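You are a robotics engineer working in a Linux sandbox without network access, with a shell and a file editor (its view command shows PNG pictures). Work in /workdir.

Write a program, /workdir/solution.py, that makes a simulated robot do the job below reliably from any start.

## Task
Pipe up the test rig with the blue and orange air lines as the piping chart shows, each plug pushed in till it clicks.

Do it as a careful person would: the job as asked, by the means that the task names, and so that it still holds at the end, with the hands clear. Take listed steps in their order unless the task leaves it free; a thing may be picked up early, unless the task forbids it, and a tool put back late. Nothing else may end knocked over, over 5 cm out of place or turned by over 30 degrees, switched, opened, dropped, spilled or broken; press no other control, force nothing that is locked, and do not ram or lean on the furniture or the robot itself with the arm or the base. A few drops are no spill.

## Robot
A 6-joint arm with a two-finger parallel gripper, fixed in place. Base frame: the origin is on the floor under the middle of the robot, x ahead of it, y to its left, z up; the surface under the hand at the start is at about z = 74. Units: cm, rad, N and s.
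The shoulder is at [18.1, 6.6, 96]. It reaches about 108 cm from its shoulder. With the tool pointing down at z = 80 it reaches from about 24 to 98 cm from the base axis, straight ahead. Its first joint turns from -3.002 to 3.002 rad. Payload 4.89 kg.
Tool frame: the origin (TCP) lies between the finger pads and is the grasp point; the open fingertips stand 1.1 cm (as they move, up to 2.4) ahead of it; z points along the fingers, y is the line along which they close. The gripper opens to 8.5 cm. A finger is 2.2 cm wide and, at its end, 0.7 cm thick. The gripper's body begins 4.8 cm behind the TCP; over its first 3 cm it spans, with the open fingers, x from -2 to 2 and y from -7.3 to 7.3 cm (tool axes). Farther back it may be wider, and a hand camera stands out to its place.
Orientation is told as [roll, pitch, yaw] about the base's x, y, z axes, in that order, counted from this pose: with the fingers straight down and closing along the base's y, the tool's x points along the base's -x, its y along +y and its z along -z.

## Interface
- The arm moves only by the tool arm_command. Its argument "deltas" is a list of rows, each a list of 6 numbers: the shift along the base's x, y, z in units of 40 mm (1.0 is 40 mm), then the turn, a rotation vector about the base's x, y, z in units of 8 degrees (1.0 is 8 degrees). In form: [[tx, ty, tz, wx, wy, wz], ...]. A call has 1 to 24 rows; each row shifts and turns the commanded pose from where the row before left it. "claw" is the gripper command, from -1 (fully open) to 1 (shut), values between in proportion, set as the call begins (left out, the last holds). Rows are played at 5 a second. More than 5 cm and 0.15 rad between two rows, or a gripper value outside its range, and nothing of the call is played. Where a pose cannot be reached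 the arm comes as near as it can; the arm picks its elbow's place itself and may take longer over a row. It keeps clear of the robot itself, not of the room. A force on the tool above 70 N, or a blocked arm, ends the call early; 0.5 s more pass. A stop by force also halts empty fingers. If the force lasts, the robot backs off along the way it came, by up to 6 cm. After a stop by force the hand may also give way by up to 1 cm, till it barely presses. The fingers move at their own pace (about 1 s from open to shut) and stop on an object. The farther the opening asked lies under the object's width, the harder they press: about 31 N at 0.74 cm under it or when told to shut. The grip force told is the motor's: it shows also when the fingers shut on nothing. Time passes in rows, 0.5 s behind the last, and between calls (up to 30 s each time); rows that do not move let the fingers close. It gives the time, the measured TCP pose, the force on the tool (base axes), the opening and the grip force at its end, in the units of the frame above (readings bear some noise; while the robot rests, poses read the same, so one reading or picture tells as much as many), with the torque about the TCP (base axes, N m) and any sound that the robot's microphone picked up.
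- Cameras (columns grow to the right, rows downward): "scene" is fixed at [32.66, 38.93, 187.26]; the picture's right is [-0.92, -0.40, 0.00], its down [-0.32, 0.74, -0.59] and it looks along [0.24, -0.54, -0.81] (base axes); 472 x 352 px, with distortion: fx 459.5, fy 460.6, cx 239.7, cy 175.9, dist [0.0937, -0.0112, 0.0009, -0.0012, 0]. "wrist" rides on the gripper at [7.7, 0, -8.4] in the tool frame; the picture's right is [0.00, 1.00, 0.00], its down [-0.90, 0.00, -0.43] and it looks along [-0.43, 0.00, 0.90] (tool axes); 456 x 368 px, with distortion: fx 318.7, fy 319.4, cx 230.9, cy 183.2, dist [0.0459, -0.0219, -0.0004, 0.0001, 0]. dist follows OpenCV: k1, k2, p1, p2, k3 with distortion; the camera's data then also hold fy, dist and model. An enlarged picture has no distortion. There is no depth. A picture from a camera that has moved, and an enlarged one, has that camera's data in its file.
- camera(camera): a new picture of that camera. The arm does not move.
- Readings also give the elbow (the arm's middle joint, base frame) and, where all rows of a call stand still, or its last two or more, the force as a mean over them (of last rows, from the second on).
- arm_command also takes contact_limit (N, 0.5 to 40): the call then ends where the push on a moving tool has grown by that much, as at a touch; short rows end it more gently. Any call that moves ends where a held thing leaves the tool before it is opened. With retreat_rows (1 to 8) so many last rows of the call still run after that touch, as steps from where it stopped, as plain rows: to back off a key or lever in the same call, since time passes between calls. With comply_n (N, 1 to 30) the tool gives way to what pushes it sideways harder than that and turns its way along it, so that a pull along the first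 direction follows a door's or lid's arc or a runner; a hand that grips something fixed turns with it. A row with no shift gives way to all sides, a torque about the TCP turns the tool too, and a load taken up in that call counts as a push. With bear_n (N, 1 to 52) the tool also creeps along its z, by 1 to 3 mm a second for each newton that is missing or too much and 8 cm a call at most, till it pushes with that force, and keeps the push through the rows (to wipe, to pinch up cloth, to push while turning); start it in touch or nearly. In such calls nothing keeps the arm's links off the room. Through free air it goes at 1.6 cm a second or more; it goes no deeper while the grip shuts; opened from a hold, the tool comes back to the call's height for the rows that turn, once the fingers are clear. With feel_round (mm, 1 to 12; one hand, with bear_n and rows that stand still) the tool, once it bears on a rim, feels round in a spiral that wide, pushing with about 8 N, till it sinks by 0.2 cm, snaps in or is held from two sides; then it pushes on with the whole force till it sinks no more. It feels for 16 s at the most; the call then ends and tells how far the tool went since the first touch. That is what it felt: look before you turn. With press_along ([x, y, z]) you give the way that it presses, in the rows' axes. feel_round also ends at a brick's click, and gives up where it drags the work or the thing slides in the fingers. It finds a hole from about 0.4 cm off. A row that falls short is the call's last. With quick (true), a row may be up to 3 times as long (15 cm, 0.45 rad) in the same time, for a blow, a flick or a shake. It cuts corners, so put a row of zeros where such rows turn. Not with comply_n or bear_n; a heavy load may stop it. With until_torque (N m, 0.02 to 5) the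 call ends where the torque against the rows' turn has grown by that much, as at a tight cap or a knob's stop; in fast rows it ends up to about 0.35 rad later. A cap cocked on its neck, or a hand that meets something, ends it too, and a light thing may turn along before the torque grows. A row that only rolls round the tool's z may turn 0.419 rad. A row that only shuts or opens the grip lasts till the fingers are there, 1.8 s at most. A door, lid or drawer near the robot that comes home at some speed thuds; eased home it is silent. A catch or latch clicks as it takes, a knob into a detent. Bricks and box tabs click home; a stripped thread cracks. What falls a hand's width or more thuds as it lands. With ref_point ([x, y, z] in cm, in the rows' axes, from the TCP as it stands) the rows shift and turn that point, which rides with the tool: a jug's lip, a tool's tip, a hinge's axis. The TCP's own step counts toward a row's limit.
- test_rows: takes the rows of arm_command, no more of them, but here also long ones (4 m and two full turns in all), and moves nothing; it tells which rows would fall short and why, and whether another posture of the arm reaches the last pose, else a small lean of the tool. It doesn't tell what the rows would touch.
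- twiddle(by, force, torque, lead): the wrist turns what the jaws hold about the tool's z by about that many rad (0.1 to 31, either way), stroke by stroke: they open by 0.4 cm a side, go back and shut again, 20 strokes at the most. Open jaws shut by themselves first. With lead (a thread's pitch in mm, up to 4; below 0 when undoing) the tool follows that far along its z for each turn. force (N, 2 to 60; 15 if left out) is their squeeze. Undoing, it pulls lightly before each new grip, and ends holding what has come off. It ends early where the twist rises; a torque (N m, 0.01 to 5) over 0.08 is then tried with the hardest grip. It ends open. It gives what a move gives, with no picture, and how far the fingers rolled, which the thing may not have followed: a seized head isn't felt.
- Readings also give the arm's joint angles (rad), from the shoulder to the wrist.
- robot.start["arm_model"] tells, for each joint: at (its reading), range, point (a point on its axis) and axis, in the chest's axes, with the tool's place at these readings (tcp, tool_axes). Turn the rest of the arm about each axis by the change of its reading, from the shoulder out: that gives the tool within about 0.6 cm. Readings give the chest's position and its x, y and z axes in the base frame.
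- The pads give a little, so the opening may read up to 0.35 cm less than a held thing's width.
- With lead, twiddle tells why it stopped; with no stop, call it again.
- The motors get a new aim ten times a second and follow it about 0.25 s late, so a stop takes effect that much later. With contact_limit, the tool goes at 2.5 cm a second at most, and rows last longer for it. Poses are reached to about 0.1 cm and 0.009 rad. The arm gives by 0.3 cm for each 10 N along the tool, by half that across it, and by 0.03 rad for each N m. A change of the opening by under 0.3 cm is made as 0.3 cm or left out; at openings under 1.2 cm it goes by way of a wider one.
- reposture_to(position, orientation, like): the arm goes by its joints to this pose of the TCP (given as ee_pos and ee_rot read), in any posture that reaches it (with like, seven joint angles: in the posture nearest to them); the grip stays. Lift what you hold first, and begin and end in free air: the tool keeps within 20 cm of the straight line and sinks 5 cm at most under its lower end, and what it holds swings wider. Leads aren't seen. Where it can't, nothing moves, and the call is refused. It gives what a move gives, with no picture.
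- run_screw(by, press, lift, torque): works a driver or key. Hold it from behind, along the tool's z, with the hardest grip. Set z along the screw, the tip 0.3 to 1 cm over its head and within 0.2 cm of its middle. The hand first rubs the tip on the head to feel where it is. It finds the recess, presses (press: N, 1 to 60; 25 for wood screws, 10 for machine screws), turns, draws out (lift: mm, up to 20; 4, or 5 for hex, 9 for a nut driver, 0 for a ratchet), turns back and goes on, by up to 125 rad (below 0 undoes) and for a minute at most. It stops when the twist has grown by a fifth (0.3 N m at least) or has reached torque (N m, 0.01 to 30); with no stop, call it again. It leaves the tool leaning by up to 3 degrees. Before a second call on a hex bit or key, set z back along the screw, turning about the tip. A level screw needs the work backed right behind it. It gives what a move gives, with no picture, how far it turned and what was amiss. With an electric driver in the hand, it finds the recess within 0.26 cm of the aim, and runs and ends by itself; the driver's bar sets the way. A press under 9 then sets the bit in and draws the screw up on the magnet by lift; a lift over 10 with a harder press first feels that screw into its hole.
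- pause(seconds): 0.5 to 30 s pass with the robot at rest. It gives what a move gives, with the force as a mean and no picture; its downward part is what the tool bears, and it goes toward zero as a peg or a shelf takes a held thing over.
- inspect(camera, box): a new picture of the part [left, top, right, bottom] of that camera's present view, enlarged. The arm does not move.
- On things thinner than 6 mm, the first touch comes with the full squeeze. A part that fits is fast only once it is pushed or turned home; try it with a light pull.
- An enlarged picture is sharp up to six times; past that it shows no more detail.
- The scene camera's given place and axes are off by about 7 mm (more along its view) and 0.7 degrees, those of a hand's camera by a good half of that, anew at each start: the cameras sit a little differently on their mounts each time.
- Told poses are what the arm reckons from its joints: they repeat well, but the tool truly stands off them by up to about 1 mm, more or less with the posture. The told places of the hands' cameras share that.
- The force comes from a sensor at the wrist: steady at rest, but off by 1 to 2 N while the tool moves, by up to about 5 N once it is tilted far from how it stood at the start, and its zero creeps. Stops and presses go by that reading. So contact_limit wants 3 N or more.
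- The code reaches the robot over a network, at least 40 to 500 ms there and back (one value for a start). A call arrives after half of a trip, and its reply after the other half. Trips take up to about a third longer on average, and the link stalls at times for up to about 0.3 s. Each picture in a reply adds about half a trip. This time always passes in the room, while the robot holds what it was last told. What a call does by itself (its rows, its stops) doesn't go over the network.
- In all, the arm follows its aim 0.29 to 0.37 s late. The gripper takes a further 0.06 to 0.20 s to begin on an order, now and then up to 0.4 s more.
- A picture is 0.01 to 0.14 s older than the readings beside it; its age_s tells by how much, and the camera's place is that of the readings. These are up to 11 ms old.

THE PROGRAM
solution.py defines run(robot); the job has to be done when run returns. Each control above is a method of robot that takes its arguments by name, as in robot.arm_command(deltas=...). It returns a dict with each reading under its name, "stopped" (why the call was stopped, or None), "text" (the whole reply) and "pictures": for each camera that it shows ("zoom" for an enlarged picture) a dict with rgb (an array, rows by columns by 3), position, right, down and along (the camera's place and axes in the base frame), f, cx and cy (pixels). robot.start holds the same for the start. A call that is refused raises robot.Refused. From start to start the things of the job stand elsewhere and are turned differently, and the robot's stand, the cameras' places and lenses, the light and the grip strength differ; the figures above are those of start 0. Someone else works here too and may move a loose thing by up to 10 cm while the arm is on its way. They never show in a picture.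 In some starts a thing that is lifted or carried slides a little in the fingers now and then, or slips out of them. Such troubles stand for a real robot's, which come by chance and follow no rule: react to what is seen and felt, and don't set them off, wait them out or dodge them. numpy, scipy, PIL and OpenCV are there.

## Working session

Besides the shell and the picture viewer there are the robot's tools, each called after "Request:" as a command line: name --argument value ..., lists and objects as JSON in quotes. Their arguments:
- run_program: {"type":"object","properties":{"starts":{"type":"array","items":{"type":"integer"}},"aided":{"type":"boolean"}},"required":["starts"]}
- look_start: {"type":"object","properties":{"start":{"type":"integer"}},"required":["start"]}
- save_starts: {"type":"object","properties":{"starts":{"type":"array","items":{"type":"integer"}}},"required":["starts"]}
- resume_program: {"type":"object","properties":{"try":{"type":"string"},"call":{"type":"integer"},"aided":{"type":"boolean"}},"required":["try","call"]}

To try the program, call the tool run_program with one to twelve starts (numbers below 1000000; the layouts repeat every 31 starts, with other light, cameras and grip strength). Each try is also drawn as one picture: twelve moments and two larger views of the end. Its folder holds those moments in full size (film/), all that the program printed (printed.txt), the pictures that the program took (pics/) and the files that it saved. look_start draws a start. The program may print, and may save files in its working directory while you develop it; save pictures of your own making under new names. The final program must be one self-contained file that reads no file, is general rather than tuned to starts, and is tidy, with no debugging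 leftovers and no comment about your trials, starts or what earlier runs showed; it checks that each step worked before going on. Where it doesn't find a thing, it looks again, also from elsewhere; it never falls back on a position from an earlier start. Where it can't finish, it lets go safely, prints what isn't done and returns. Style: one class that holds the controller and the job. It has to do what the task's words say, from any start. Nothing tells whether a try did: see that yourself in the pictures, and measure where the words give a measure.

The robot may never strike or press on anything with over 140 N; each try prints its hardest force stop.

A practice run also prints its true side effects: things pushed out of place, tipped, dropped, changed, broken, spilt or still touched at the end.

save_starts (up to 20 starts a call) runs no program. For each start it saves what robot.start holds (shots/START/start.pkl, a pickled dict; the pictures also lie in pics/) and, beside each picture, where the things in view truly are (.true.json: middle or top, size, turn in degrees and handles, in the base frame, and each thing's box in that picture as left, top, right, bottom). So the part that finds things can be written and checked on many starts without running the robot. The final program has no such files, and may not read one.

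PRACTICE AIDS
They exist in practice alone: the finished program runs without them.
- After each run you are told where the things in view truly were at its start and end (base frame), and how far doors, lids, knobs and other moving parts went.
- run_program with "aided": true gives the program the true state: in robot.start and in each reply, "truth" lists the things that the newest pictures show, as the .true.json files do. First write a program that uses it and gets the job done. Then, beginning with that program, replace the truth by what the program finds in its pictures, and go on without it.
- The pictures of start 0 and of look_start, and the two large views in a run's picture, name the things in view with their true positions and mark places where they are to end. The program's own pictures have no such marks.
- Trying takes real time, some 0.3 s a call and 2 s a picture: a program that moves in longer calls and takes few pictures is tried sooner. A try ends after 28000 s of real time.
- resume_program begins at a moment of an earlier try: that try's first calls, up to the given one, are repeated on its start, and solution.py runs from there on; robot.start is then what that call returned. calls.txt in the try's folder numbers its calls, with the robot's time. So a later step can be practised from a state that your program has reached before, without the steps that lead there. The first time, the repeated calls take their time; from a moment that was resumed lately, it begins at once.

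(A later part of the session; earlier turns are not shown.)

View /workdir/v/a.png

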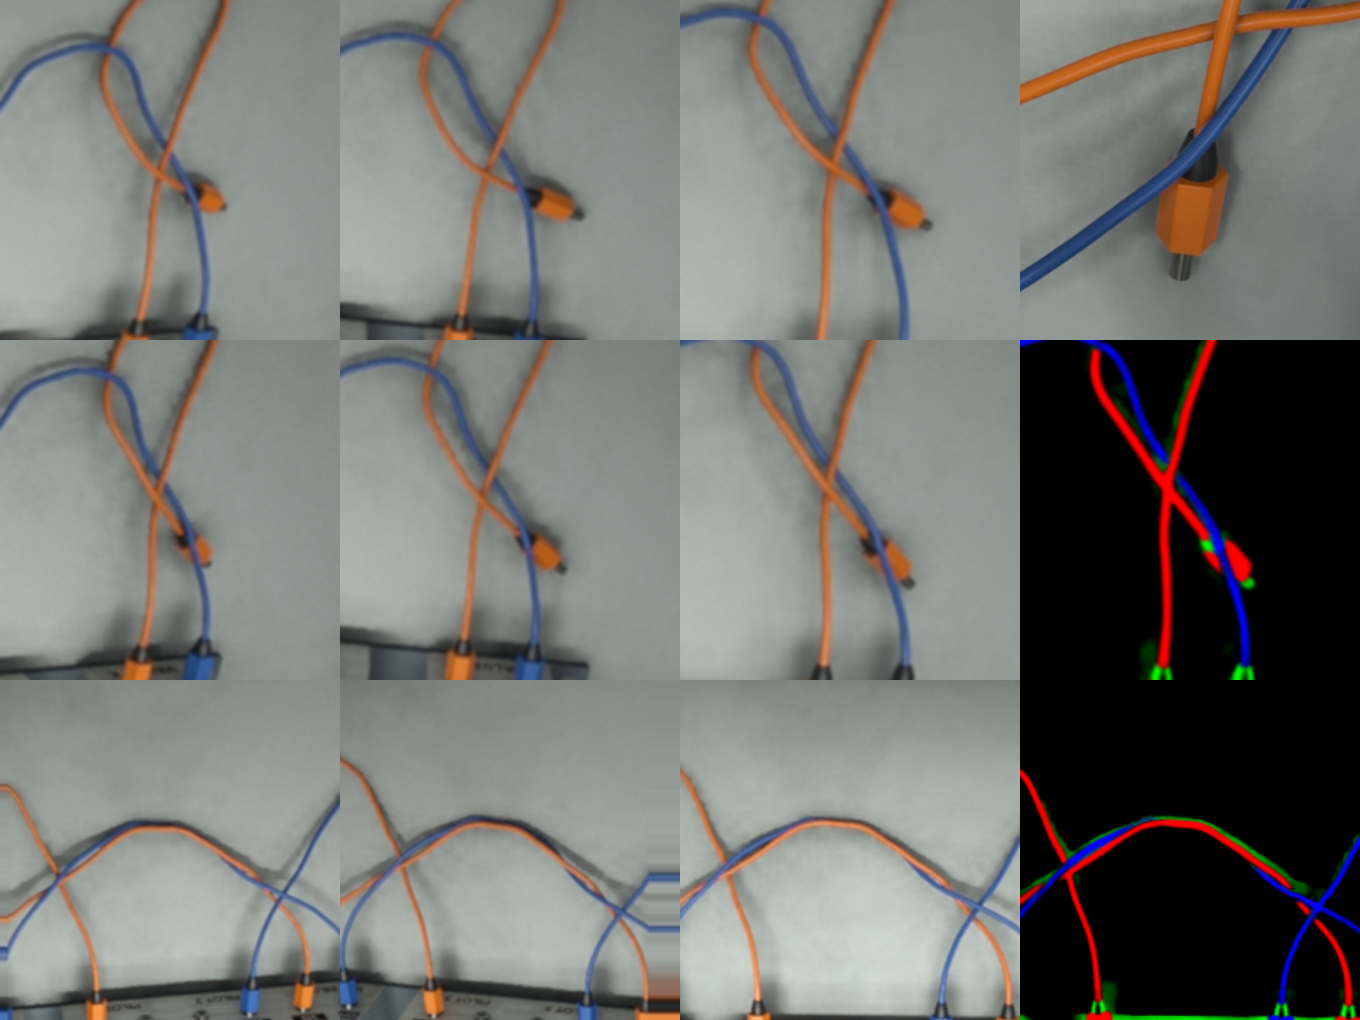

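```bash
cd /workdir && wc -l src/*.py && cat src/a_head.py src/b_motion.py
```

```text
   95 src/a_head.py
  168 src/b_motion.py
  171 src/c_rig.py
  222 src/d_lines.py
   64 src/e_plug.py
  328 src/f_hand.py
  104 src/g_job.py
   91 src/z_dev.py
    4 src/z_main.py
   12 src/z_survey.py
 1259 total
"""Pipes up the test rig as the piping chart shows.

The hand camera finds the rig by its port labels, reads the wiring from the chart and traces
the air lines. Each plug is then picked up, measured in the fingers and pushed in until it
clicks. Lengths are in cm, angles in rad, forces in N.
"""
from collections import defaultdict, namedtuple
from functools import cache
from itertools import combinations, permutations, product, takewhile
from types import SimpleNamespace

import cv2
import numpy as np
from scipy import ndimage
from scipy.optimize import least_squares
from scipy.spatial import KDTree
from scipy.spatial.transform import Rotation

TABLE_Z = 74.0
INWARD, UP = np.array([1.0, 0.0, 0.0]), np.array([0.0, 0.0, 1.0])
TOOL_DOWN = np.diag([-1.0, 1.0, -1.0])
CAMERA_IN_TOOL = np.array([7.7, 0.0, -8.4])
FINGERTIP = 2.35
FINGER_HALF_WIDTH, FINGER_THICKNESS = 1.1, 0.7
FULL_OPENING, PLUG_OPENING, LINE_OPENING = 8.5, 2.5, 1.5
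ARM_STIFFNESS = 30.0
HOVER, CLEAR_HEIGHT, SPARE_REACH = 11.0, 21.0, 0.7
MIDDLE_YAW, WRIST_RANGE = -0.55, 2.8
GUARDED = {"step": 0.5, "contact_limit": 6.0}
# The hand's outline in the tool's frame, from the fingertips up to the camera.
HAND_POINTS = np.array([[x, y, FINGERTIP - back] for back, near, far, half in (
    (0.0, -1.1, 1.1, 2.1), (2.0, -1.1, 1.1, 2.6), (3.8, -1.1, 1.1, 3.0), (4.8, -2.0, 2.0, 3.9),
    (7.1, -2.0, 2.0, 6.0), (10.0, -2.0, 2.0, 7.0), (8.3, 5.0, 10.0, 2.5))
    for x in (near, far) for y in np.linspace(-half, half, 7)])

# The rig's frame: x into the ports, y to the left, origin on the table under the face's middle.
PORT_Y = 28.25 - np.array([0.0, 4.2, 12.5, 16.7, 21.5, 25.7, 30.5, 34.7, 42.5, 46.7, 52.3, 56.5])
PORT_X, PORT_Z, BORE_RADIUS = -0.3, 4.2, 0.31
RIG_HALF_LENGTH, BLOCK_HEIGHT, RIG_HEIGHT, VALVE_X = 34.0, 6.8, 10.0, 1.5
TABLE_FRONT = -33.0
LABEL_Z, LABEL_HALF = 5.9, np.array([1.49, 0.545])

# The plug's frame: x toward the stem's tip, origin in the middle of its length.
PLUG_HALF, BODY_FRONT, BODY_REAR = 2.3, 0.9, -1.3
BODY_FLAT, BODY_CORNER = 0.7, 0.808
STEM_LENGTH = PLUG_HALF - BODY_FRONT
GRIP_STATION = -0.55
PLUG_SHAPES = [np.array([[x, radius * np.cos(angle), radius * np.sin(angle)] for x, radius in rings
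                         for angle in np.arange(sides) * 2 * np.pi / sides])
               for sides, rings in ((6, ((0.9, 0.737), (0.87, 0.794), (-1.29, 0.794), (-1.32, 0.737))),
                                    (20, ((-1.32, 0.52), (-1.6, 0.52), (-2.3, 0.3))),
                                    (20, ((-2.3, 0.18), (-3.2, 0.18))))]
# Discs (station, radius) that cover a plug seen from above.
PLUG_DISCS = np.array([[-1.8, 0.5], [-1.0, 0.8], [-0.2, 0.8], [0.5, 0.8], [1.5, 0.3], [2.0, 0.3]])
LINE_LENGTH, LINE_RADIUS, TRACE_STEP = 42.0, 0.18, 0.5
BLUE, BLACK, ORANGE = -1, 0, 1
COLOUR_NAME = {BLUE: "blue", ORANGE: "orange"}

# The space over the table is carved in cells; the camera looks at it from (x, y, z, pitch, roll).
CELL, PLAN_CORNER, PLAN_SIZE = 0.15, np.array([-45.0, -57.0]), (304, 760)
LEVELS = np.arange(-0.3, 8.0, 0.25)
SURVEY_POSES = [(-38.0, -14.0, 58.0, -0.05, 0.16), (-38.0, 18.0, 58.0, -0.05, -0.2), (-18.0, 3.0, 52.0, 0.23, -0.04)]

# How far off a plug's pose may be: shifts along its own axes, then turns about them.
DOUBT_ON_TABLE = np.array([1.0, 1.0, 0.1, 0.1, 0.04, 0.3])
DOUBT_ALOFT = np.array([1.0, 1.0, 0.4, 0.3, 0.4, 0.3])
DOUBT_IN_HAND = np.array([0.5, 0.1, 0.5, 0.3, 0.3, 0.02])
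SEARCH = [(0.0, 0.0), (0.0, 0.18), (0.0, -0.18), (0.17, 0.08), (-0.17, 0.08), (0.17, -0.1), (-0.17, -0.1),
          (0.0, 0.36), (0.0, -0.36)]
PUSH_FORCES = [20.0, 20.0, 21.0, 24.0, 26.0, 28.0, 28.0]
MAX_ROUNDS = 40

Plug = namedtuple("Plug", "colour position axes score port", defaults=(0.0, None))
Line = namedtuple("Line", "plug mate course")


class PipingJob:
    """The controller and the job."""

    def __init__(self, robot):
        self.robot = robot
        self.state = robot.start
        self.sounds = []
        self.mount = np.zeros(6)
        self.rig = np.zeros(3)
        self.wiring = None
        self.plan = None
        self.heights = None
        self.lines = []
        self.memory = []
        self.occupied = []
        self.clicked = set()
        self.tried = []
        self.attempts = defaultdict(list)

    # ------------------------------------------------------------------ motion

    @staticmethod
    def turn(yaw=0.0, pitch=0.0, roll=0.0):
        return Rotation.from_euler("xyz", [roll, pitch, yaw]).as_matrix()

    @staticmethod
    def wrap(angle):
        return (angle + np.pi) % (2 * np.pi) - np.pi

    @staticmethod
    def grid(first, second):
        return np.stack(np.meshgrid(first, second, indexing="ij"), -1)

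    def from_base(self, point):
        return (np.asarray(point, float) - [self.rig[0], self.rig[1], TABLE_Z]) @ self.turn(self.rig[2])

    @property
    def position(self):
        return self.from_base(self.state["ee_pos"])

    @property
    def axes(self):
        return self.turn(-self.rig[2]) @ self.turn(*self.state["ee_rot"][::-1]) @ TOOL_DOWN

    @property
    def force(self):
        return np.array(self.state.get("mean force", self.state["force"]), float) @ self.turn(self.rig[2])

    def angles(self, axes):
        """The tool's yaw, pitch and roll; the yaw does not wrap within the wrist's range."""
        yaw, pitch, roll = Rotation.from_matrix(axes @ TOOL_DOWN).as_euler("ZYX")
        return np.array([MIDDLE_YAW + self.wrap(yaw - MIDDLE_YAW), pitch, roll])

    def move(self, position, axes=None, step=4.8, rest=1, opening=None, **options):
        """Goes evenly to a pose and rests for some rows; tells whether nothing stopped the arm."""
        to_base = self.turn(self.rig[2])
        way = to_base @ (position - self.position)
        start = self.angles(self.axes)
        end = start if axes is None else self.angles(axes)
        count = int(np.ceil(max(np.linalg.norm(way) / step, np.linalg.norm(end - start) / 0.105)))
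        poses = [to_base @ self.turn(*angles) for angles in np.linspace(start, end, count + 1)]
        rows = [np.r_[way / count / 4.0, Rotation.from_matrix(after @ before.T).as_rotvec() / np.radians(8.0)].tolist()
                for before, after in zip(poses, poses[1:])] + [[0.0] * 6] * rest
        if opening is not None:
            options["claw"] = float(1.0 - 2.0 * opening / FULL_OPENING)
        for first in range(0, len(rows), 24):
            self.state = self.robot.arm_command(deltas=rows[first:first + 24], **options)
            self.sounds.append(str(self.state.get("heard") or ""))
            if self.state["stopped"]:
                return False
        return True

    def shift(self, by, **options):
        return self.move(self.position + by, **options)

    def set_opening(self, opening):
        self.shift(np.zeros(3), rest=3, opening=opening)

    def spare_reach(self, position, axes):
        """How far the arm is from being stretched out at this pose; below 0 too where the wrist cannot turn so far."""
        model = self.robot.start["arm_model"]
        point, axis = np.array(model["point"]), np.array(model["axis"])
        tool_length = (np.array(model["tcp"]) - point[5]) @ axis[6]
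        wrist = np.array(model["tcp"]) - tool_length * axis[6]
        sideways, crank = (wrist - point[0]) @ axis[1], (point[4] - wrist) @ axis[5]
        links = np.linalg.norm(np.cross([point[3] - point[1], point[4] - point[3]], axis[1]), axis=1)
        offset = position - tool_length * axes[:, 2] - self.from_base(point[0] + self.robot.start["chest position"])
        out = np.sqrt(max(offset[0] ** 2 + offset[1] ** 2 - sideways ** 2, 1.0))
        heading = np.arctan2(offset[1], offset[0]) - np.arctan2(sideways, out)
        if abs(self.angles(axes)[0] - heading) > WRIST_RANGE:
            return -10.0
        lean = np.arctan2(axes[:2, 2] @ [np.cos(heading), np.sin(heading)], -axes[2, 2])
        return links.sum() - np.hypot(out - crank * np.cos(lean), offset[2] - crank * np.sin(lean))

    def view_from(self, place, yaw=0.0, pitch=0.0, roll=0.0):
        """Brings the hand camera to a place, or as near as the arm reaches, with the fingers wide open."""
        axes = self.turn(yaw, pitch, roll) @ TOOL_DOWN
        position = place - axes @ CAMERA_IN_TOOL
        for _ in range(12):
            if self.spare_reach(position, axes) < 2.0:
                position = position + [-0.6, 0.4, -0.7]
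        self.move(position, axes, rest=2, opening=FULL_OPENING)

    # ------------------------------------------------------------------ pictures

    @staticmethod
    def as_view(picture):
        axes = np.array([picture["right"], picture["down"], picture["along"]], float)
        return SimpleNamespace(
            rgb=np.asarray(picture["rgb"], np.float32),
            position=np.array(picture["position"], float),
            axes=Rotation.from_matrix(axes).as_matrix(),
            focal=np.array([picture["f"], picture.get("fy", picture["f"])], float),
            centre=np.array([picture["cx"], picture["cy"]], float),
            distortion=np.array(picture.get("dist", np.zeros(5)), float))

    def look(self):
        return self.as_view(self.robot.camera(camera="wrist")["pictures"]["wrist"])

    def enlarge(self, pixels):
        """An enlarged picture of the part of the present view that holds these pixels."""
        size = np.array(self.robot.start["pictures"]["wrist"]["rgb"].shape[1::-1])
        low, high = np.clip(pixels.min(0), 0, size), np.clip(pixels.max(0), 0, size)
        half = size / 2 * np.clip(((high - low) / size).max(), 1 / 6, 0.9)
        middle = np.clip((low + high) / 2, half, size - half)
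        box = np.r_[middle - half, middle + half].round().astype(int).tolist()
        return self.as_view(self.robot.inspect(camera="wrist", box=box)["pictures"]["zoom"])

    def look_at(self, points):
        """An enlarged picture that shows these points."""
        then, now = (self.turn(*state["ee_rot"][::-1]) for state in (self.robot.start, self.state))
        view = self.as_view(self.robot.start["pictures"]["wrist"])
        view.axes = view.axes @ then @ now.T
        view.position = self.state["ee_pos"] + now @ TOOL_DOWN @ CAMERA_IN_TOOL
        return self.enlarge(self.project(view, points).reshape(-1, 2))

    def camera_pose(self, view):
        """The camera's place and axes, corrected for how it sits on its mount."""
        tilt = cv2.Rodrigues(self.mount[3:])[0]
        return self.from_base(view.position + self.mount[:3] @ view.axes), tilt @ view.axes @ self.turn(self.rig[2])

    def pixels_per_cm(self, view, points):
        return view.focal[0] / np.linalg.norm(points - self.camera_pose(view)[0], axis=-1)

    def project(self, view, points):
        place, axes = self.camera_pose(view)
        local = (np.asarray(points, float) - place) @ axes.T
        flat = np.clip(local[..., :2] / np.maximum(local[..., 2:], 1e-3), -1.4, 1.4)
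        x, y = flat[..., 0], flat[..., 1]
        k1, k2, p1, p2, k3 = view.distortion
        r2 = x * x + y * y
        gain = 1 + r2 * (k1 + r2 * (k2 + r2 * k3))
        bent = np.stack([x * gain + 2 * p1 * x * y + p2 * (r2 + 2 * x * x),
                         y * gain + 2 * p2 * x * y + p1 * (r2 + 2 * y * y)], -1)
        return bent * view.focal + view.centre

    def on_table(self, view, pixels):
        """Where the rays of these pixels meet the table."""
        place, axes = self.camera_pose(view)
        flat = (np.asarray(pixels, float).reshape(-1, 1, 2) - view.centre) / view.focal
        flat = cv2.undistortPoints(flat, np.eye(3), view.distortion).reshape(-1, 2)
        rays = np.c_[flat, np.ones(len(flat))] @ axes
        return place - rays * place[2] / np.minimum(rays[:, 2:], -1e-3)

    @staticmethod
    def points(x, y, z):
        return np.stack(np.broadcast_arrays(x, y, z), -1).astype(float)

    @staticmethod
    def sample(image, pixels, outside=np.nan):
        """The image's values at pixels (column, row) given in an array of any shape."""
        pixels = np.asarray(pixels, float)
        return ndimage.map_coordinates(image, [pixels[..., 1], pixels[..., 0]], order=1, cval=outside)

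    @staticmethod
    def white_balance(rgb):
        """The gains that take the light's own colour out of a picture of mostly grey things."""
        pixels = rgb.reshape(-1, 3)[::7] + 1.0
        pixels = pixels[(pixels.max(1) < 1.45 * pixels.min(1)) & (pixels.min(1) > 35) & (pixels.max(1) < 250)]
        return np.median(pixels.mean(1, keepdims=True) / pixels, axis=0) if len(pixels) else np.ones(3)

    def tint(self, rgb):
        """About 1 on orange, -1 on blue and 0 on grey."""
        balanced = rgb * self.white_balance(rgb)
        red, blue = balanced[..., 0], balanced[..., 2]
        return (red - blue) / (red + blue + 40.0) / 0.42
```

```bash
cd /workdir && cat src/f_hand.py
```

```text
    # ------------------------------------------------------------------ room for the hand

    def grip_pose(self, place, heading, lean, height):
        """The tool's pose with its fingertips round a place, their lowest corner at a height."""
        level = self.turn(heading)
        axes = level @ self.turn(pitch=-lean) @ TOOL_DOWN
        tips = np.r_[place[:2], height] + level @ [lean, 0.0, FINGER_HALF_WIDTH * abs(np.sin(lean))]
        return tips - FINGERTIP * axes[:, 2], axes

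    def body_grip(self, plug, lean):
        """The tool's pose that grips a plug's body, with the fingers leaning against its axis."""
        place = plug.position + GRIP_STATION * plug.axes[:, 0]
        lean += np.arcsin(plug.axes[2, 0])
        return self.grip_pose(place, self.heading(plug), lean, max(place[2] - 0.34 - 0.45 * abs(lean), 0.12))

    def collides(self, position, axes, margin, skip=None):
        """Whether the hand, at this pose, comes within margin of the rig or of a plug in it."""
        x, y, z = (position + HAND_POINTS @ axes.T).T
        hits = (np.abs(y) < RIG_HALF_LENGTH) & (((x > -margin) & (z < BLOCK_HEIGHT + margin))
                                                | ((x > VALVE_X - margin) & (z < RIG_HEIGHT + margin)))
        for port in set(self.occupied) - {skip}:
            hits |= ((x > PORT_X - BODY_FRONT - PLUG_HALF - margin) & (z < PORT_Z + BODY_CORNER + margin)
                     & (np.abs(y - PORT_Y[port]) < BODY_CORNER + margin))
        return hits.any()

    def can_grip(self, position, axes):
        return (axes[2, 2] < -0.75 and self.spare_reach(position + HOVER * UP, axes) > SPARE_REACH
                and not self.collides(position, axes, 0.6))

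    def port_tilts(self, port):
        """The leans of the fingers and rolls about the stem that reach a port, the least first."""
        seat = np.array([PORT_X, PORT_Y[port], PORT_Z + 3.0])
        tilts = product(np.arange(0, 0.41, 0.04), np.arange(-9, 10) * 0.04)
        for lean, roll in sorted(tilts, key=lambda tilt: 3 * tilt[0] ** 2 + tilt[1] ** 2):
            axes = self.turn(roll=roll) @ self.turn(pitch=-lean) @ TOOL_DOWN
            if self.spare_reach(seat - FINGERTIP * axes[:, 2], axes) > SPARE_REACH:
                yield lean, roll

    def tilt_for(self, plug, port):
        """The least tilt with which a plug can be gripped and brought into a port, or None."""
        return next((tilt for tilt in self.port_tilts(port) if self.can_grip(*self.body_grip(plug, tilt[0]))), None)

    @staticmethod
    def discs(line, start=0):
        """Discs (x, y, radius) that cover a line from a step of its course on; wider where it stands high."""
        course = line.course[start:]
        rows = [np.c_[course[:, :2], LINE_RADIUS + 0.15 * course[:, 2]]]
        for plug in [line.mate] if start else line[:2]:
            rows.append(np.c_[plug.position[:2] + PLUG_DISCS[:, :1] * plug.axes[:2, 0], PLUG_DISCS[:, 1]])
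        return np.vstack(rows)

    def others(self, line):
        return [other for other in self.lines if line.plug is not other.plug and line.plug is not other.mate]

    def obstacles(self, line, start):
        return np.vstack([self.discs(line, start)] + [self.discs(other) for other in self.others(line)])

    @staticmethod
    def gap(discs, places, headings, half_length, half_width):
        """How far the nearest disc stays off a rectangle round each place; below 0 where it reaches in."""
        dx, dy = (discs[:, axis] - places[..., axis, None] for axis in (0, 1))
        cos, sin = np.cos(headings)[..., None], np.sin(headings)[..., None]
        along, across = np.abs(dx * cos + dy * sin) - half_length, np.abs(dy * cos - dx * sin) - half_width
        outside = np.hypot(np.maximum(along, 0), np.maximum(across, 0)) + np.minimum(np.maximum(along, across), 0)
        return (outside - discs[:, 2]).min(-1, initial=10.0)

    def room(self, discs, places, headings):
        """How much room there is to spare round plugs at these poses and the fingers that take them."""
        grips = places[..., :2] + GRIP_STATION * np.stack([np.cos(headings), np.sin(headings)], -1)
        return np.minimum(self.gap(discs, grips, headings, FINGER_HALF_WIDTH, PLUG_OPENING / 2 + FINGER_THICKNESS),
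                          self.gap(discs, places, headings, PLUG_HALF, 0.3))

    def free_place(self, line, near):
        """A place near a point, within easy reach, where a line's plug and the fingers have room."""
        places = self.grid(np.arange(-22.0, -8.0), near[1] + np.arange(-10.0, 10.1)).reshape(-1, 2)
        places = np.c_[places, np.full(len(places), BODY_FLAT)]
        spare = np.array([self.spare_reach(place + HOVER * UP, TOOL_DOWN) for place in places])
        room = self.room(self.obstacles(line, 60), places, np.zeros(len(places)))
        costs = np.maximum(2.0 - room, 0) + 0.1 * np.linalg.norm(places - near, axis=1) + np.maximum(3.0 - spare, 0)
        return places[costs.argmin()]

    def line_grip(self, spot):
        """The tool's pose that grips a line at a spot of its course, or None."""
        headings = sorted(self.wrap(spot[3] + np.array([0.0, np.pi])), key=abs)
        poses = (self.grip_pose(spot, heading, lean, max(spot[2] - 1.3, 0.12))
                 for lean, heading in product((0.0, 0.2, 0.4), headings))
        return next((pose for pose in poses if self.can_grip(*pose)), None)

    def pulls(self, line, index, boldness):
        """The straight pulls that can start at a step of a line's course, as (cost, shift, plug afterwards).

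        The plug trails along the course. The fingers must keep off the lines that are plugged
        in: those would cling to the pads and be torn out.
        """
        spot, lengths = line.course[index], np.arange(1, 25) * TRACE_STEP
        fast = [self.discs(other) for other in self.others(line) if {other.plug.port, other.mate.port} != {None}]
        fast, lying = np.vstack([np.zeros((0, 3))] + fast), self.obstacles(line, max(index + 8, 64))
        fingers = (spot[3], FINGER_HALF_WIDTH, LINE_OPENING / 2 + FINGER_THICKNESS)
        grip_cost = (6.0 * max(0.4 - self.gap(self.obstacles(line, index + 8), spot, *fingers), 0.0)
                     + 3.0 * (1 - self.read(self.plan[line.plug.colour], line.course[index - 2:index + 3]).mean())
                     + abs(line.course[index + 2, 3] - line.course[index - 2, 3]) + 0.025 * index
                     + 1.5 * sum(np.linalg.norm(spot[:2] - other) < 1.5 for other in self.tried))
        ahead = line.course[0, :2] + np.outer(np.arange(9, 0, -1) * TRACE_STEP, line.plug.axes[:2, 0])
        tether = (len(line.course) - index) * TRACE_STEP - 3.0 if line.mate.port is not None else np.inf
        for swerve in (0.0, -0.4, 0.4, -0.9, 0.9):
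            path = spot[:2] + np.outer(lengths, self.turn(spot[3] + swerve)[:2, 0])
            track = np.vstack([ahead, line.course[:index + 1, :2], path])
            tips, boots = track[1:25], track[10:34]
            places, headings = (tips + boots) / 2, np.arctan2(*(tips - boots).T[::-1])
            wanted = 1.2 + 0.4 * boldness + 0.015 * index + 0.04 * lengths
            costs = (grip_cost + 0.04 * lengths + 0.7 * swerve ** 2
                     + 8.0 * np.maximum(0.7 - np.minimum.accumulate(self.gap(fast, path, *fingers)), 0)
                     + 0.7 * np.maximum(0.2 - np.minimum.accumulate(self.gap(lying, path, *fingers)), 0)
                     + 1.5 * np.maximum(wanted - self.room(lying, places, headings), 0)
                     + 2.0 * np.maximum(np.linalg.norm(path - line.course[-1, :2], axis=1) - tether, 0)
                     + np.maximum(TABLE_FRONT - path[:, 0], 0) + np.maximum(TABLE_FRONT + 8.0 - places[:, 0], 0)
                     + np.maximum(np.abs(path[:, 1]) - 44.0, 0) + np.maximum(places[:, 0] + 6.0, 0))
            for step in range(5 + 4 * boldness, len(lengths), 2):
                plug = Plug(line.plug.colour, np.r_[places[step], BODY_FLAT], self.turn(headings[step]))
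                yield costs[step], np.r_[path[step] - spot[:2], 0.5], plug

    def plan_pull(self, line, port, boldness):
        """The grip on a line and the shift that best bring its plug into the open, or None."""
        grips = {index: pose for index in range(4, 52, 2) if (pose := self.line_grip(line.course[index]))}
        choices = [(*pull, grips[index]) for index in grips for pull in self.pulls(line, index, boldness)]
        best = (np.inf, None)
        for cost, shift, plug, (position, axes) in sorted(choices, key=lambda choice: choice[0]):
            if cost < best[0] and self.can_grip(position + shift, axes):
                cost += 0.0 if self.can_grip(*self.body_grip(plug, next(self.port_tilts(port))[0])) else 3.0
                best = min(best, (cost, (position, axes, shift)), key=lambda choice: choice[0])
        return best[1]

    # ------------------------------------------------------------------ picking up and laying down

    def around(self, plug, back, front, side):
        return plug.position + self.grid([-back, front], [-side, side]) @ plug.axes[:, :2].T

    def examine(self, plug):
        """Looks at a loose plug from close by; gives its exact pose, or None where it is gone."""
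        for lean in np.arange(0.0, 0.71, 0.1):
            position, axes = self.grip_pose(plug.position - 0.8 * plug.axes[:, 0], self.heading(plug), lean,
                                            HOVER + plug.position[2])
            if self.spare_reach(position, axes) > SPARE_REACH:
                break
        self.move(position, axes, rest=2, opening=FULL_OPENING)
        view = self.paint(self.look_at(self.around(plug, 5.5, 4.0, 4.0)))
        aloft = plug.position[2] > BODY_FLAT + 0.4
        seen = self.match_plug([[view]], plug.colour, plug.position if aloft else np.r_[plug.position[:2], BODY_FLAT], 0.9)
        if seen.score < 0.25 or seen.axes[:, 0] @ plug.axes[:, 0] < 0.8:
            return None
        fits = [self.fit_plug(view, seen, DOUBT_ON_TABLE)]
        if aloft or fits[0].score < 0.8:
            fits += [self.fit_plug(view, seen._replace(axes=seen.axes @ self.turn(pitch=pitch)), DOUBT_ALOFT)
                     for pitch in (0.0, 0.3, -0.3, 0.6, -0.6)]
        best = max(fits, key=lambda fit: fit.score)
        return best if best.score > 0.6 else seen

    def in_tool(self, plug):
        return plug._replace(position=(plug.position - self.position) @ self.axes, axes=self.axes.T @ plug.axes)

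    def in_room(self, held):
        return held._replace(position=self.position + self.axes @ held.position, axes=self.axes @ held.axes)

    def holding(self):
        return 1.15 < self.state["gripper_width"] < 1.8

    def let_go(self, opening=PLUG_OPENING):
        """Opens the fingers, wider once they are over the lines, and rises; gives way where a line pulls."""
        self.set_opening(opening)
        slack = self.force
        self.shift(-2.0 * self.axes[:, 2], rest=0, **GUARDED)
        for height, width in ((PORT_Z + 3.5, opening), (CLEAR_HEIGHT, 2 * PLUG_OPENING)):
            for _ in range(6):
                if self.shift(max(height - self.position[2], 0.0) * UP, rest=0, opening=width, **GUARDED):
                    break
                pull = (self.force - slack) * [1.0, 1.0, 0.0]
                self.shift(3.0 * pull / (np.linalg.norm(pull) + 0.1) - min(self.position[2] / 10, 1.5) * UP, **GUARDED)

    def grip_at(self, position, axes, opening):
        """Comes down on a pose and shuts the fingers; draws back where something is in the way."""
        self.move(position + HOVER * UP, axes, rest=2, opening=opening)
        if not self.move(position, axes, rest=2, **GUARDED) and self.position[2] > position[2] + 0.25:
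            self.let_go(opening)
            return False
        self.set_opening(0.0)
        return True

    def pick_up(self, plug, lean):
        """Grips a loose plug by its body; gives its pose in the tool's frame, or None."""
        free = self.force
        if not self.grip_at(*self.body_grip(plug, lean), PLUG_OPENING):
            return None
        if self.holding() and np.linalg.norm(self.force - free) < 6.0:
            return self.in_tool(plug)
        self.let_go()
        return None

    def carry_height(self):
        """The height at which a held plug and the fingers pass over all lines."""
        return max(PORT_Z + 3.0, max(line.course[:, 2].max() for line in self.lines) + 2.0)

    def put_down(self, line, held):
        """Lays the held plug down where there is room, and lets go."""
        yaw, pitch, _ = self.angles(self.axes)
        axes = self.turn(np.clip(yaw, -1.2, 1.2), min(pitch, 0.0)) @ TOOL_DOWN
        place = self.free_place(line, self.in_room(held).position) - axes @ held.position
        high = self.carry_height() + FINGERTIP
        if self.move(np.r_[self.position[:2], high], rest=0, **GUARDED):
            self.move(np.r_[place[:2], high], axes, rest=0, **GUARDED)
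        if self.position[0] > -6.0:
            self.move(np.r_[-6.0, self.position[1:]], rest=0, **GUARDED)
        self.move(np.r_[self.position[:2], max(place[2] + 0.2, FINGERTIP + 0.5)], **GUARDED)
        self.let_go()

    def pull_clear(self, line, port, boldness):
        """Takes a line where it lies free and pulls its plug out into the open."""
        plan = self.plan_pull(line, port, boldness)
        if plan is None:
            return
        position, axes, shift = plan
        self.tried.append(position[:2])
        if not self.grip_at(position, axes, LINE_OPENING):
            return
        if self.state["gripper_width"] < 3 * LINE_RADIUS and not self.shift(shift, **GUARDED):
            self.move(position + 0.5 * UP, **GUARDED)
        self.let_go(LINE_OPENING)

    # ------------------------------------------------------------------ plugging in

    def tip(self, held):
        plug = self.in_room(held)
        return plug.position + PLUG_HALF * plug.axes[:, 0]

    def tip_pose(self, held, tip, roll):
        """The tool's pose that has the held plug's tip at a place, and its stem along the ports."""
        along = held.axes[:, 0] * [1.0, 0.0, 1.0] / np.linalg.norm(held.axes[::2, 0])
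        axes = self.turn(roll=roll) @ np.array([along, [0.0, 1.0, 0.0], np.cross(along, [0.0, 1.0, 0.0])])
        return tip - axes @ (held.position + PLUG_HALF * held.axes[:, 0]), axes

    def measure_held(self, view, held):
        """The held plug's pose in the tool's frame; where it has slid, wider guesses are tried."""
        plug = self.in_room(held)
        best = plug._replace(score=0.0)
        for pitch, slide in product((0.0, 0.3, -0.3), (0.0, 0.5, -0.5, 1.0, -1.0)):
            guess = plug._replace(position=plug.position + plug.axes @ [0.7 * slide, 0.0, 0.7 * slide],
                                  axes=plug.axes @ self.turn(pitch=pitch))
            best = max(best, self.fit_plug(view, guess, DOUBT_IN_HAND, half_width=0.66), key=lambda fit: fit.score)
            if best.score > 0.9:
                break
        return self.in_tool(best)

    def measure_port(self, view, port):
        """The middle of a port's mouth, as this picture shows it."""
        cell, pad = 0.02, 17
        radius = np.linalg.norm(self.grid(*[np.arange(-23, 24) * cell] * 2), axis=2)
        pattern = np.clip((radius - BORE_RADIUS) / 0.04, -1, 1) * (np.abs(radius - BORE_RADIUS) < 0.14)
        window = self.grid(*[np.arange(-23 - pad, 24 + pad) * cell] * 2)
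        points = self.points(PORT_X, PORT_Y[port] + window[..., 0], PORT_Z + window[..., 1])
        patch = self.sample(view.rgb.mean(2), self.project(view, points), 128.0)
        score = cv2.matchTemplate(patch, pattern.astype(np.float32), cv2.TM_CCOEFF_NORMED)
        peak = np.array(np.unravel_index(score.argmax(), score.shape))
        offset = (peak - pad) * cell if score.max() > 0.4 and np.abs(peak - pad).max() < pad else np.zeros(2)
        return np.array([PORT_X, PORT_Y[port] + offset[0], PORT_Z + offset[1]])

    def push_in(self, held, mouth, roll):
        """Tries the stem at one spot and, where it enters, pushes on; tells whether it clicked."""
        before = mouth - 0.35 * INWARD
        for _ in range(3):
            self.move(*self.tip_pose(held, before, roll), step=0.5, rest=2)
            if np.linalg.norm((self.tip(held) - before)[1:]) < 0.06:
                break
        free, self.sounds = self.force, []
        self.shift(INWARD * (mouth[0] + 0.45 - self.tip(held)[0]), step=0.17, rest=3)
        entered = (free - self.force)[0] < 7.0 or self.tip(held)[0] - mouth[0] > 0.22
        clicked = False
        for limit in PUSH_FORCES * int(entered):
            push = (free - self.force)[0]
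            if not self.holding() or push > (7.0 if clicked else PUSH_FORCES[-1] - 2.0):
                break
            self.shift(INWARD * max(((14.0 if clicked else limit) - push) / ARM_STIFFNESS, 0.1), step=0.15, rest=3)
            clicked = any("snap" in sound for sound in self.sounds)
        self.shift(-INWARD * max((free - self.force)[0], 0.0) / ARM_STIFFNESS, step=0.2)
        return clicked

    def plug_in(self, line, held, port, roll):
        """Carries the held plug to its port and pushes it in till it clicks; else lays it down again."""
        standoff = np.array([PORT_X - 1.4, PORT_Y[port], PORT_Z])
        above = np.array([PORT_X - 2.0, PORT_Y[port], self.carry_height()])
        self.clicked.discard(port)
        arrived = (self.shift(UP * (above[2] - self.tip(held)[2]), rest=0, **GUARDED) and self.holding()
                   and self.move(*self.tip_pose(held, above, roll), rest=0, **GUARDED))
        misses = 0
        for _ in range(len(SEARCH) if arrived else 0):
            if not (self.holding() and self.move(*self.tip_pose(held, standoff, roll), rest=3, **GUARDED)):
                break
            view = self.look_at(self.around(self.in_room(held), 3.8, 5.2, 1.5))
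            seen = self.measure_held(view, held)
            if seen.score < 0.6:
                break
            if np.linalg.norm(seen.position - held.position) > 0.12:
                misses = 0
            held, mouth = seen, self.measure_port(view, port) + [0.0, *SEARCH[misses]]
            seat = self.tip_pose(held, mouth + STEM_LENGTH * INWARD, roll)
            if self.collides(*seat, 0.05, skip=port) or self.spare_reach(*seat) < 0.3:
                break
            if self.push_in(held, mouth, roll):
                self.clicked.add(port)
                self.let_go()
                return True
            misses += 1
            self.shift(INWARD * (standoff[0] - self.tip(held)[0]), step=0.4)
        if self.holding():
            self.put_down(line, held)
        else:
            self.let_go()
        return False

    def unplug(self, line):
        """Draws a line's plug out of its port and lays it on the table."""
        lean, roll = next(self.port_tilts(line.plug.port))
        axes = self.turn(roll=roll) @ self.turn(pitch=-lean) @ TOOL_DOWN
        position = line.plug.position + (lean - 1.0) * INWARD - (FINGERTIP - 0.4) * axes[:, 2]
        if self.grip_at(position, axes, PLUG_OPENING):
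            held = self.in_tool(line.plug)
            self.shift(-2.5 * INWARD, step=0.25)
            self.clicked.discard(line.plug.port)
            self.put_down(line, held)
```

```bash
cd /workdir && cat src/g_job.py src/z_main.py src/z_dev.py build.sh
```

```text
    # ------------------------------------------------------------------ the job

    def finished_wires(self):
        seated = [(a.colour, *sorted((a.port, b.port))) for a, b, _ in self.lines if {a.port, b.port} <= self.clicked]
        return [wire for wire in self.wiring if wire in seated]

    def from_left(self, line):
        """The line, starting at the plug that has to go into the left port if it is not to curl."""
        turning = line.course[-1, 3] - line.course[0, 3] - self.heading(line.mate) + self.heading(line.plug)
        return line if turning > 0 else self.reversed_line(line)

    @staticmethod
    def loop_of(wire):
        """Discs along the loop that a line will make between a wire's two ports."""
        left, right = PORT_Y[list(wire[1:])]
        angles = np.linspace(0, np.pi, 60)
        depth = 22.0 - 0.39 * (left - right)
        y = (left + right) / 2 + (left - right) / 2 * np.cos(angles) * (0.75 + 0.25 * np.abs(np.cos(angles)))
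        return np.c_[-3.5 - depth * np.sin(angles), y, np.full(len(y), 0.6)]

    def plan_order(self):
        """The loose lines with their wires, in the order that leaves the fewest plugs covered."""
        def covered(line, discs):
            rooms = [self.room(discs, plug.position, self.heading(plug)) for plug in line[:2]]
            return np.sum(1 / (1 + np.exp(1.5 * (np.array(rooms) - 0.5))))

        lines = [self.from_left(line) for line in self.lines if line.plug.port is None and line.mate.port is None]
        wires = [wire for wire in self.wiring if not set(wire[1:]) & set(self.occupied)]
        under_line = [[covered(line, self.discs(other)) for other in lines] for line in lines]
        under_loop = [[covered(line, self.loop_of(wire)) for wire in wires] for line in lines]

        @cache
        def best(lines_left, wires_left):
            plans = []
            for i, k in product(lines_left, wires_left):
                if lines[i].plug.colour == wires[k][0]:
                    ways = [plug.position[1] - PORT_Y[port] for plug, port in zip(lines[i], wires[k][1:])]
                    cost, rest = best(lines_left - {i}, wires_left - {k})
                    cost += np.sum(np.square(ways)) / 500 + sum(
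                        0.7 * under_line[i][other] + under_loop[other][k] for other in lines_left - {i})
                    plans.append((cost, [(lines[i], wires[k])] + rest))
            return min(plans, key=lambda plan: plan[0], default=(0.0, []))

        return best(frozenset(range(len(lines))), frozenset(range(len(wires))))[1]

    def open_steps(self):
        """The moves that are open, as (cost, line, port for its first plug); a port of None unplugs."""
        partner = {port: a + b - port for _, a, b in self.wiring for port in (a, b)}
        steps = []
        for line in self.lines + [self.reversed_line(line) for line in self.lines]:
            plug, mate, _ = line
            if plug.port is not None and plug.port not in self.clicked:
                steps.append((-30.0, line, None))
            elif mate.port is not None and plug.port is None and partner[mate.port] not in self.occupied:
                steps.append((-10.0, line, partner[mate.port]))
            elif plug.port is not None and mate.port != partner[plug.port] and partner[plug.port] in self.occupied:
                steps.append((20.0, line, None))
            elif plug.port is not None and mate.port not in (None, partner[plug.port]):
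                steps.append((20.0, line, None))
        for rank, (line, wire) in enumerate(self.plan_order()):
            for end, port in zip((line, self.reversed_line(line)), wire[1:]):
                steps.append((2.0 * rank + 0.02 * abs(end.plug.position[1] - PORT_Y[port]), end, port))
        return steps

    def connect(self, line, port):
        """One attempt to bring a line's first plug into its port, or to make room for that."""
        plug, attempts = line.plug, self.attempts[port]
        pulls = len(list(takewhile(lambda attempt: attempt == "pull", reversed(attempts))))
        room = self.room(self.obstacles(line, 12), plug.position, self.heading(plug))
        if (plug.score == 0 or room < 0.1 - 0.45 * pulls or attempts[-2:] == ["pick"] * 2
                or self.tilt_for(plug, port) is None):
            attempts.append("pull")
            self.pull_clear(line, port, pulls % 3)
            return
        attempts.append("pick")
        seen = self.examine(plug)
        tilt = seen and self.tilt_for(seen, port)
        held = tilt and self.pick_up(seen, tilt[0])
        if held and self.plug_in(line, held, port, tilt[1]):
            attempts.clear()
            self.memory = [tuple(self.seated_plug(end.colour, port) if end is plug else end for end in ends)
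                           for ends in self.memory]

    def run(self):
        if not self.find_rig():
            print("Not done: the test rig was not found; nothing is piped up.")
            return
        if not self.read_chart():
            print("Not done: the piping chart could not be read; nothing is piped up.")
            return
        self.survey()
        for _ in range(MAX_ROUNDS):
            steps = self.open_steps()
            if not steps:
                break
            _, line, port = min(steps, key=lambda step: step[0] + 15.0 * (len(self.attempts[step[2]]) // 5))
            if port is None:
                self.unplug(line)
            else:
                self.connect(line, port)
            self.survey()
        for colour, a, b in self.wiring:
            if (colour, a, b) not in self.finished_wires():
                print(f"Not done: the {COLOUR_NAME[colour]} line between ports {a + 1} and {b + 1}, counted from the left.")


def run(robot):
    PipingJob(robot).run()


import pickle, time, traceback
np.set_printoptions(precision=2, suppress=True, linewidth=200)
LOG = open("log.txt", "w")
REC = []
STACK = []


def brief(x):
    if isinstance(x, Plug):
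        e = Rotation.from_matrix(x.axes if np.linalg.norm(x.position[:2]) > 1.5 else TOOL_DOWN @ x.axes).as_euler("xyz")
        return "<%s %s rpy(%.3f %.3f %.3f) s%.2f%s>" % ("B" if x.colour < 0 else "O", x.position, *e, x.score, "" if x.port is None else " p%d" % x.port)
    if isinstance(x, Line):
        return "L" + brief(x.plug)
    if isinstance(x, SimpleNamespace) or isinstance(x, np.ndarray) and x.size > 3:
        return "."
    if isinstance(x, (tuple, list)):
        return "(" + ", ".join(map(brief, x)) + ")"
    if isinstance(x, (float, np.floating)):
        return "%.2f" % x
    return str(x).replace("\n", "")[:60]


def plain(x):
    if isinstance(x, Plug):
        return ("Plug", *x)
    if isinstance(x, Line):
        return ("Line", plain(x.plug), plain(x.mate), x.course)
    if isinstance(x, (tuple, list)):
        return [plain(y) for y in x]
    return None if isinstance(x, SimpleNamespace) else x


class Spy:
    def __init__(s, robot):
        s.r, s.start, s.Refused, s.n, s.pic, s.job = robot, robot.start, robot.Refused, 0, 0, None

    def __getattr__(s, name):
        def call(**k):
            r = getattr(s.r, name)(**k)
            s.n += 1
            if name in ("camera", "inspect"):
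                pic = dict(list(r["pictures"].values())[0])
                pic["rgb"] = cv2.imencode(".png", np.asarray(pic["rgb"], np.uint8))[1]
                REC.append(dict(kind="picture", n=s.n, state={a: b for a, b in s.job.state.items() if a not in ("text", "truth", "pictures")},
                                picture=pic, stack=list(STACK), rig=s.job.rig, mount=s.job.mount))
            elif name == "arm_command":
                print("      .%d t%.1f" % (s.n, r["time"]), np.sum(k["deltas"], 0)[:3] * 4, s.job.from_base(r["ee_pos"]), r["ee_rot"], r.get("mean force", r["force"]),
                      r["gripper_width"], (r["stopped"] or "")[:75], r.get("heard") or "", file=LOG)
            return r
        return call


def watch(name):
    f = getattr(PipingJob, name)

    def g(self, *a, **k):
        STACK.append(name)
        n0, memory = self.robot.n, plain(self.memory)
        try:
            r = f(self, *a, **k)
        finally:
            STACK.pop()
        print("  " * len(STACK) + "%s[%d-%d]" % (name, n0, self.robot.n), brief(a), "->", brief(r), file=LOG)
        if name == "survey":
            print("   lines", [[("p%d" % p.port if p.port is not None else "%s%.0f,%.0f,%.1f" % ("BO"[p.colour > 0], *p.position)) for p in l[:2]] for l in self.lines], file=LOG)
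        if name == "find_rig":
            print("   rig", self.rig, self.mount[:3], self.mount[3:] * 1000, file=LOG)
        REC.append(dict(kind=name, n0=n0, n=self.robot.n, args=plain(a), result=plain(r), lines=plain(self.lines), memory=memory, clicked=set(self.clicked)))
        LOG.flush()
        return r
    setattr(PipingJob, name, g)


for _name in "find_rig measure_rig read_wiring survey connect examine pick_up measure_held grip_at measure_port push_in plug_in put_down plan_pull pull_clear unplug".split():
    if hasattr(PipingJob, _name):
        watch(_name)


def run(robot):
    spy = Spy(robot)
    spy.job = job = PipingJob(spy)
    t = time.time()
    try:
        job.run()
    except Exception:
        traceback.print_exc()
    print("seated", len(job.occupied), "calls", spy.n, "sim", job.state["time"], "real %.0f" % (time.time() - t))
    pickle.dump(REC, open("rec.pkl", "wb"))
    LOG.close()
#!/bin/bash
cd /workdir; cat src/[a-y]_*.py ${1:-src/z_main.py} > solution.py
```

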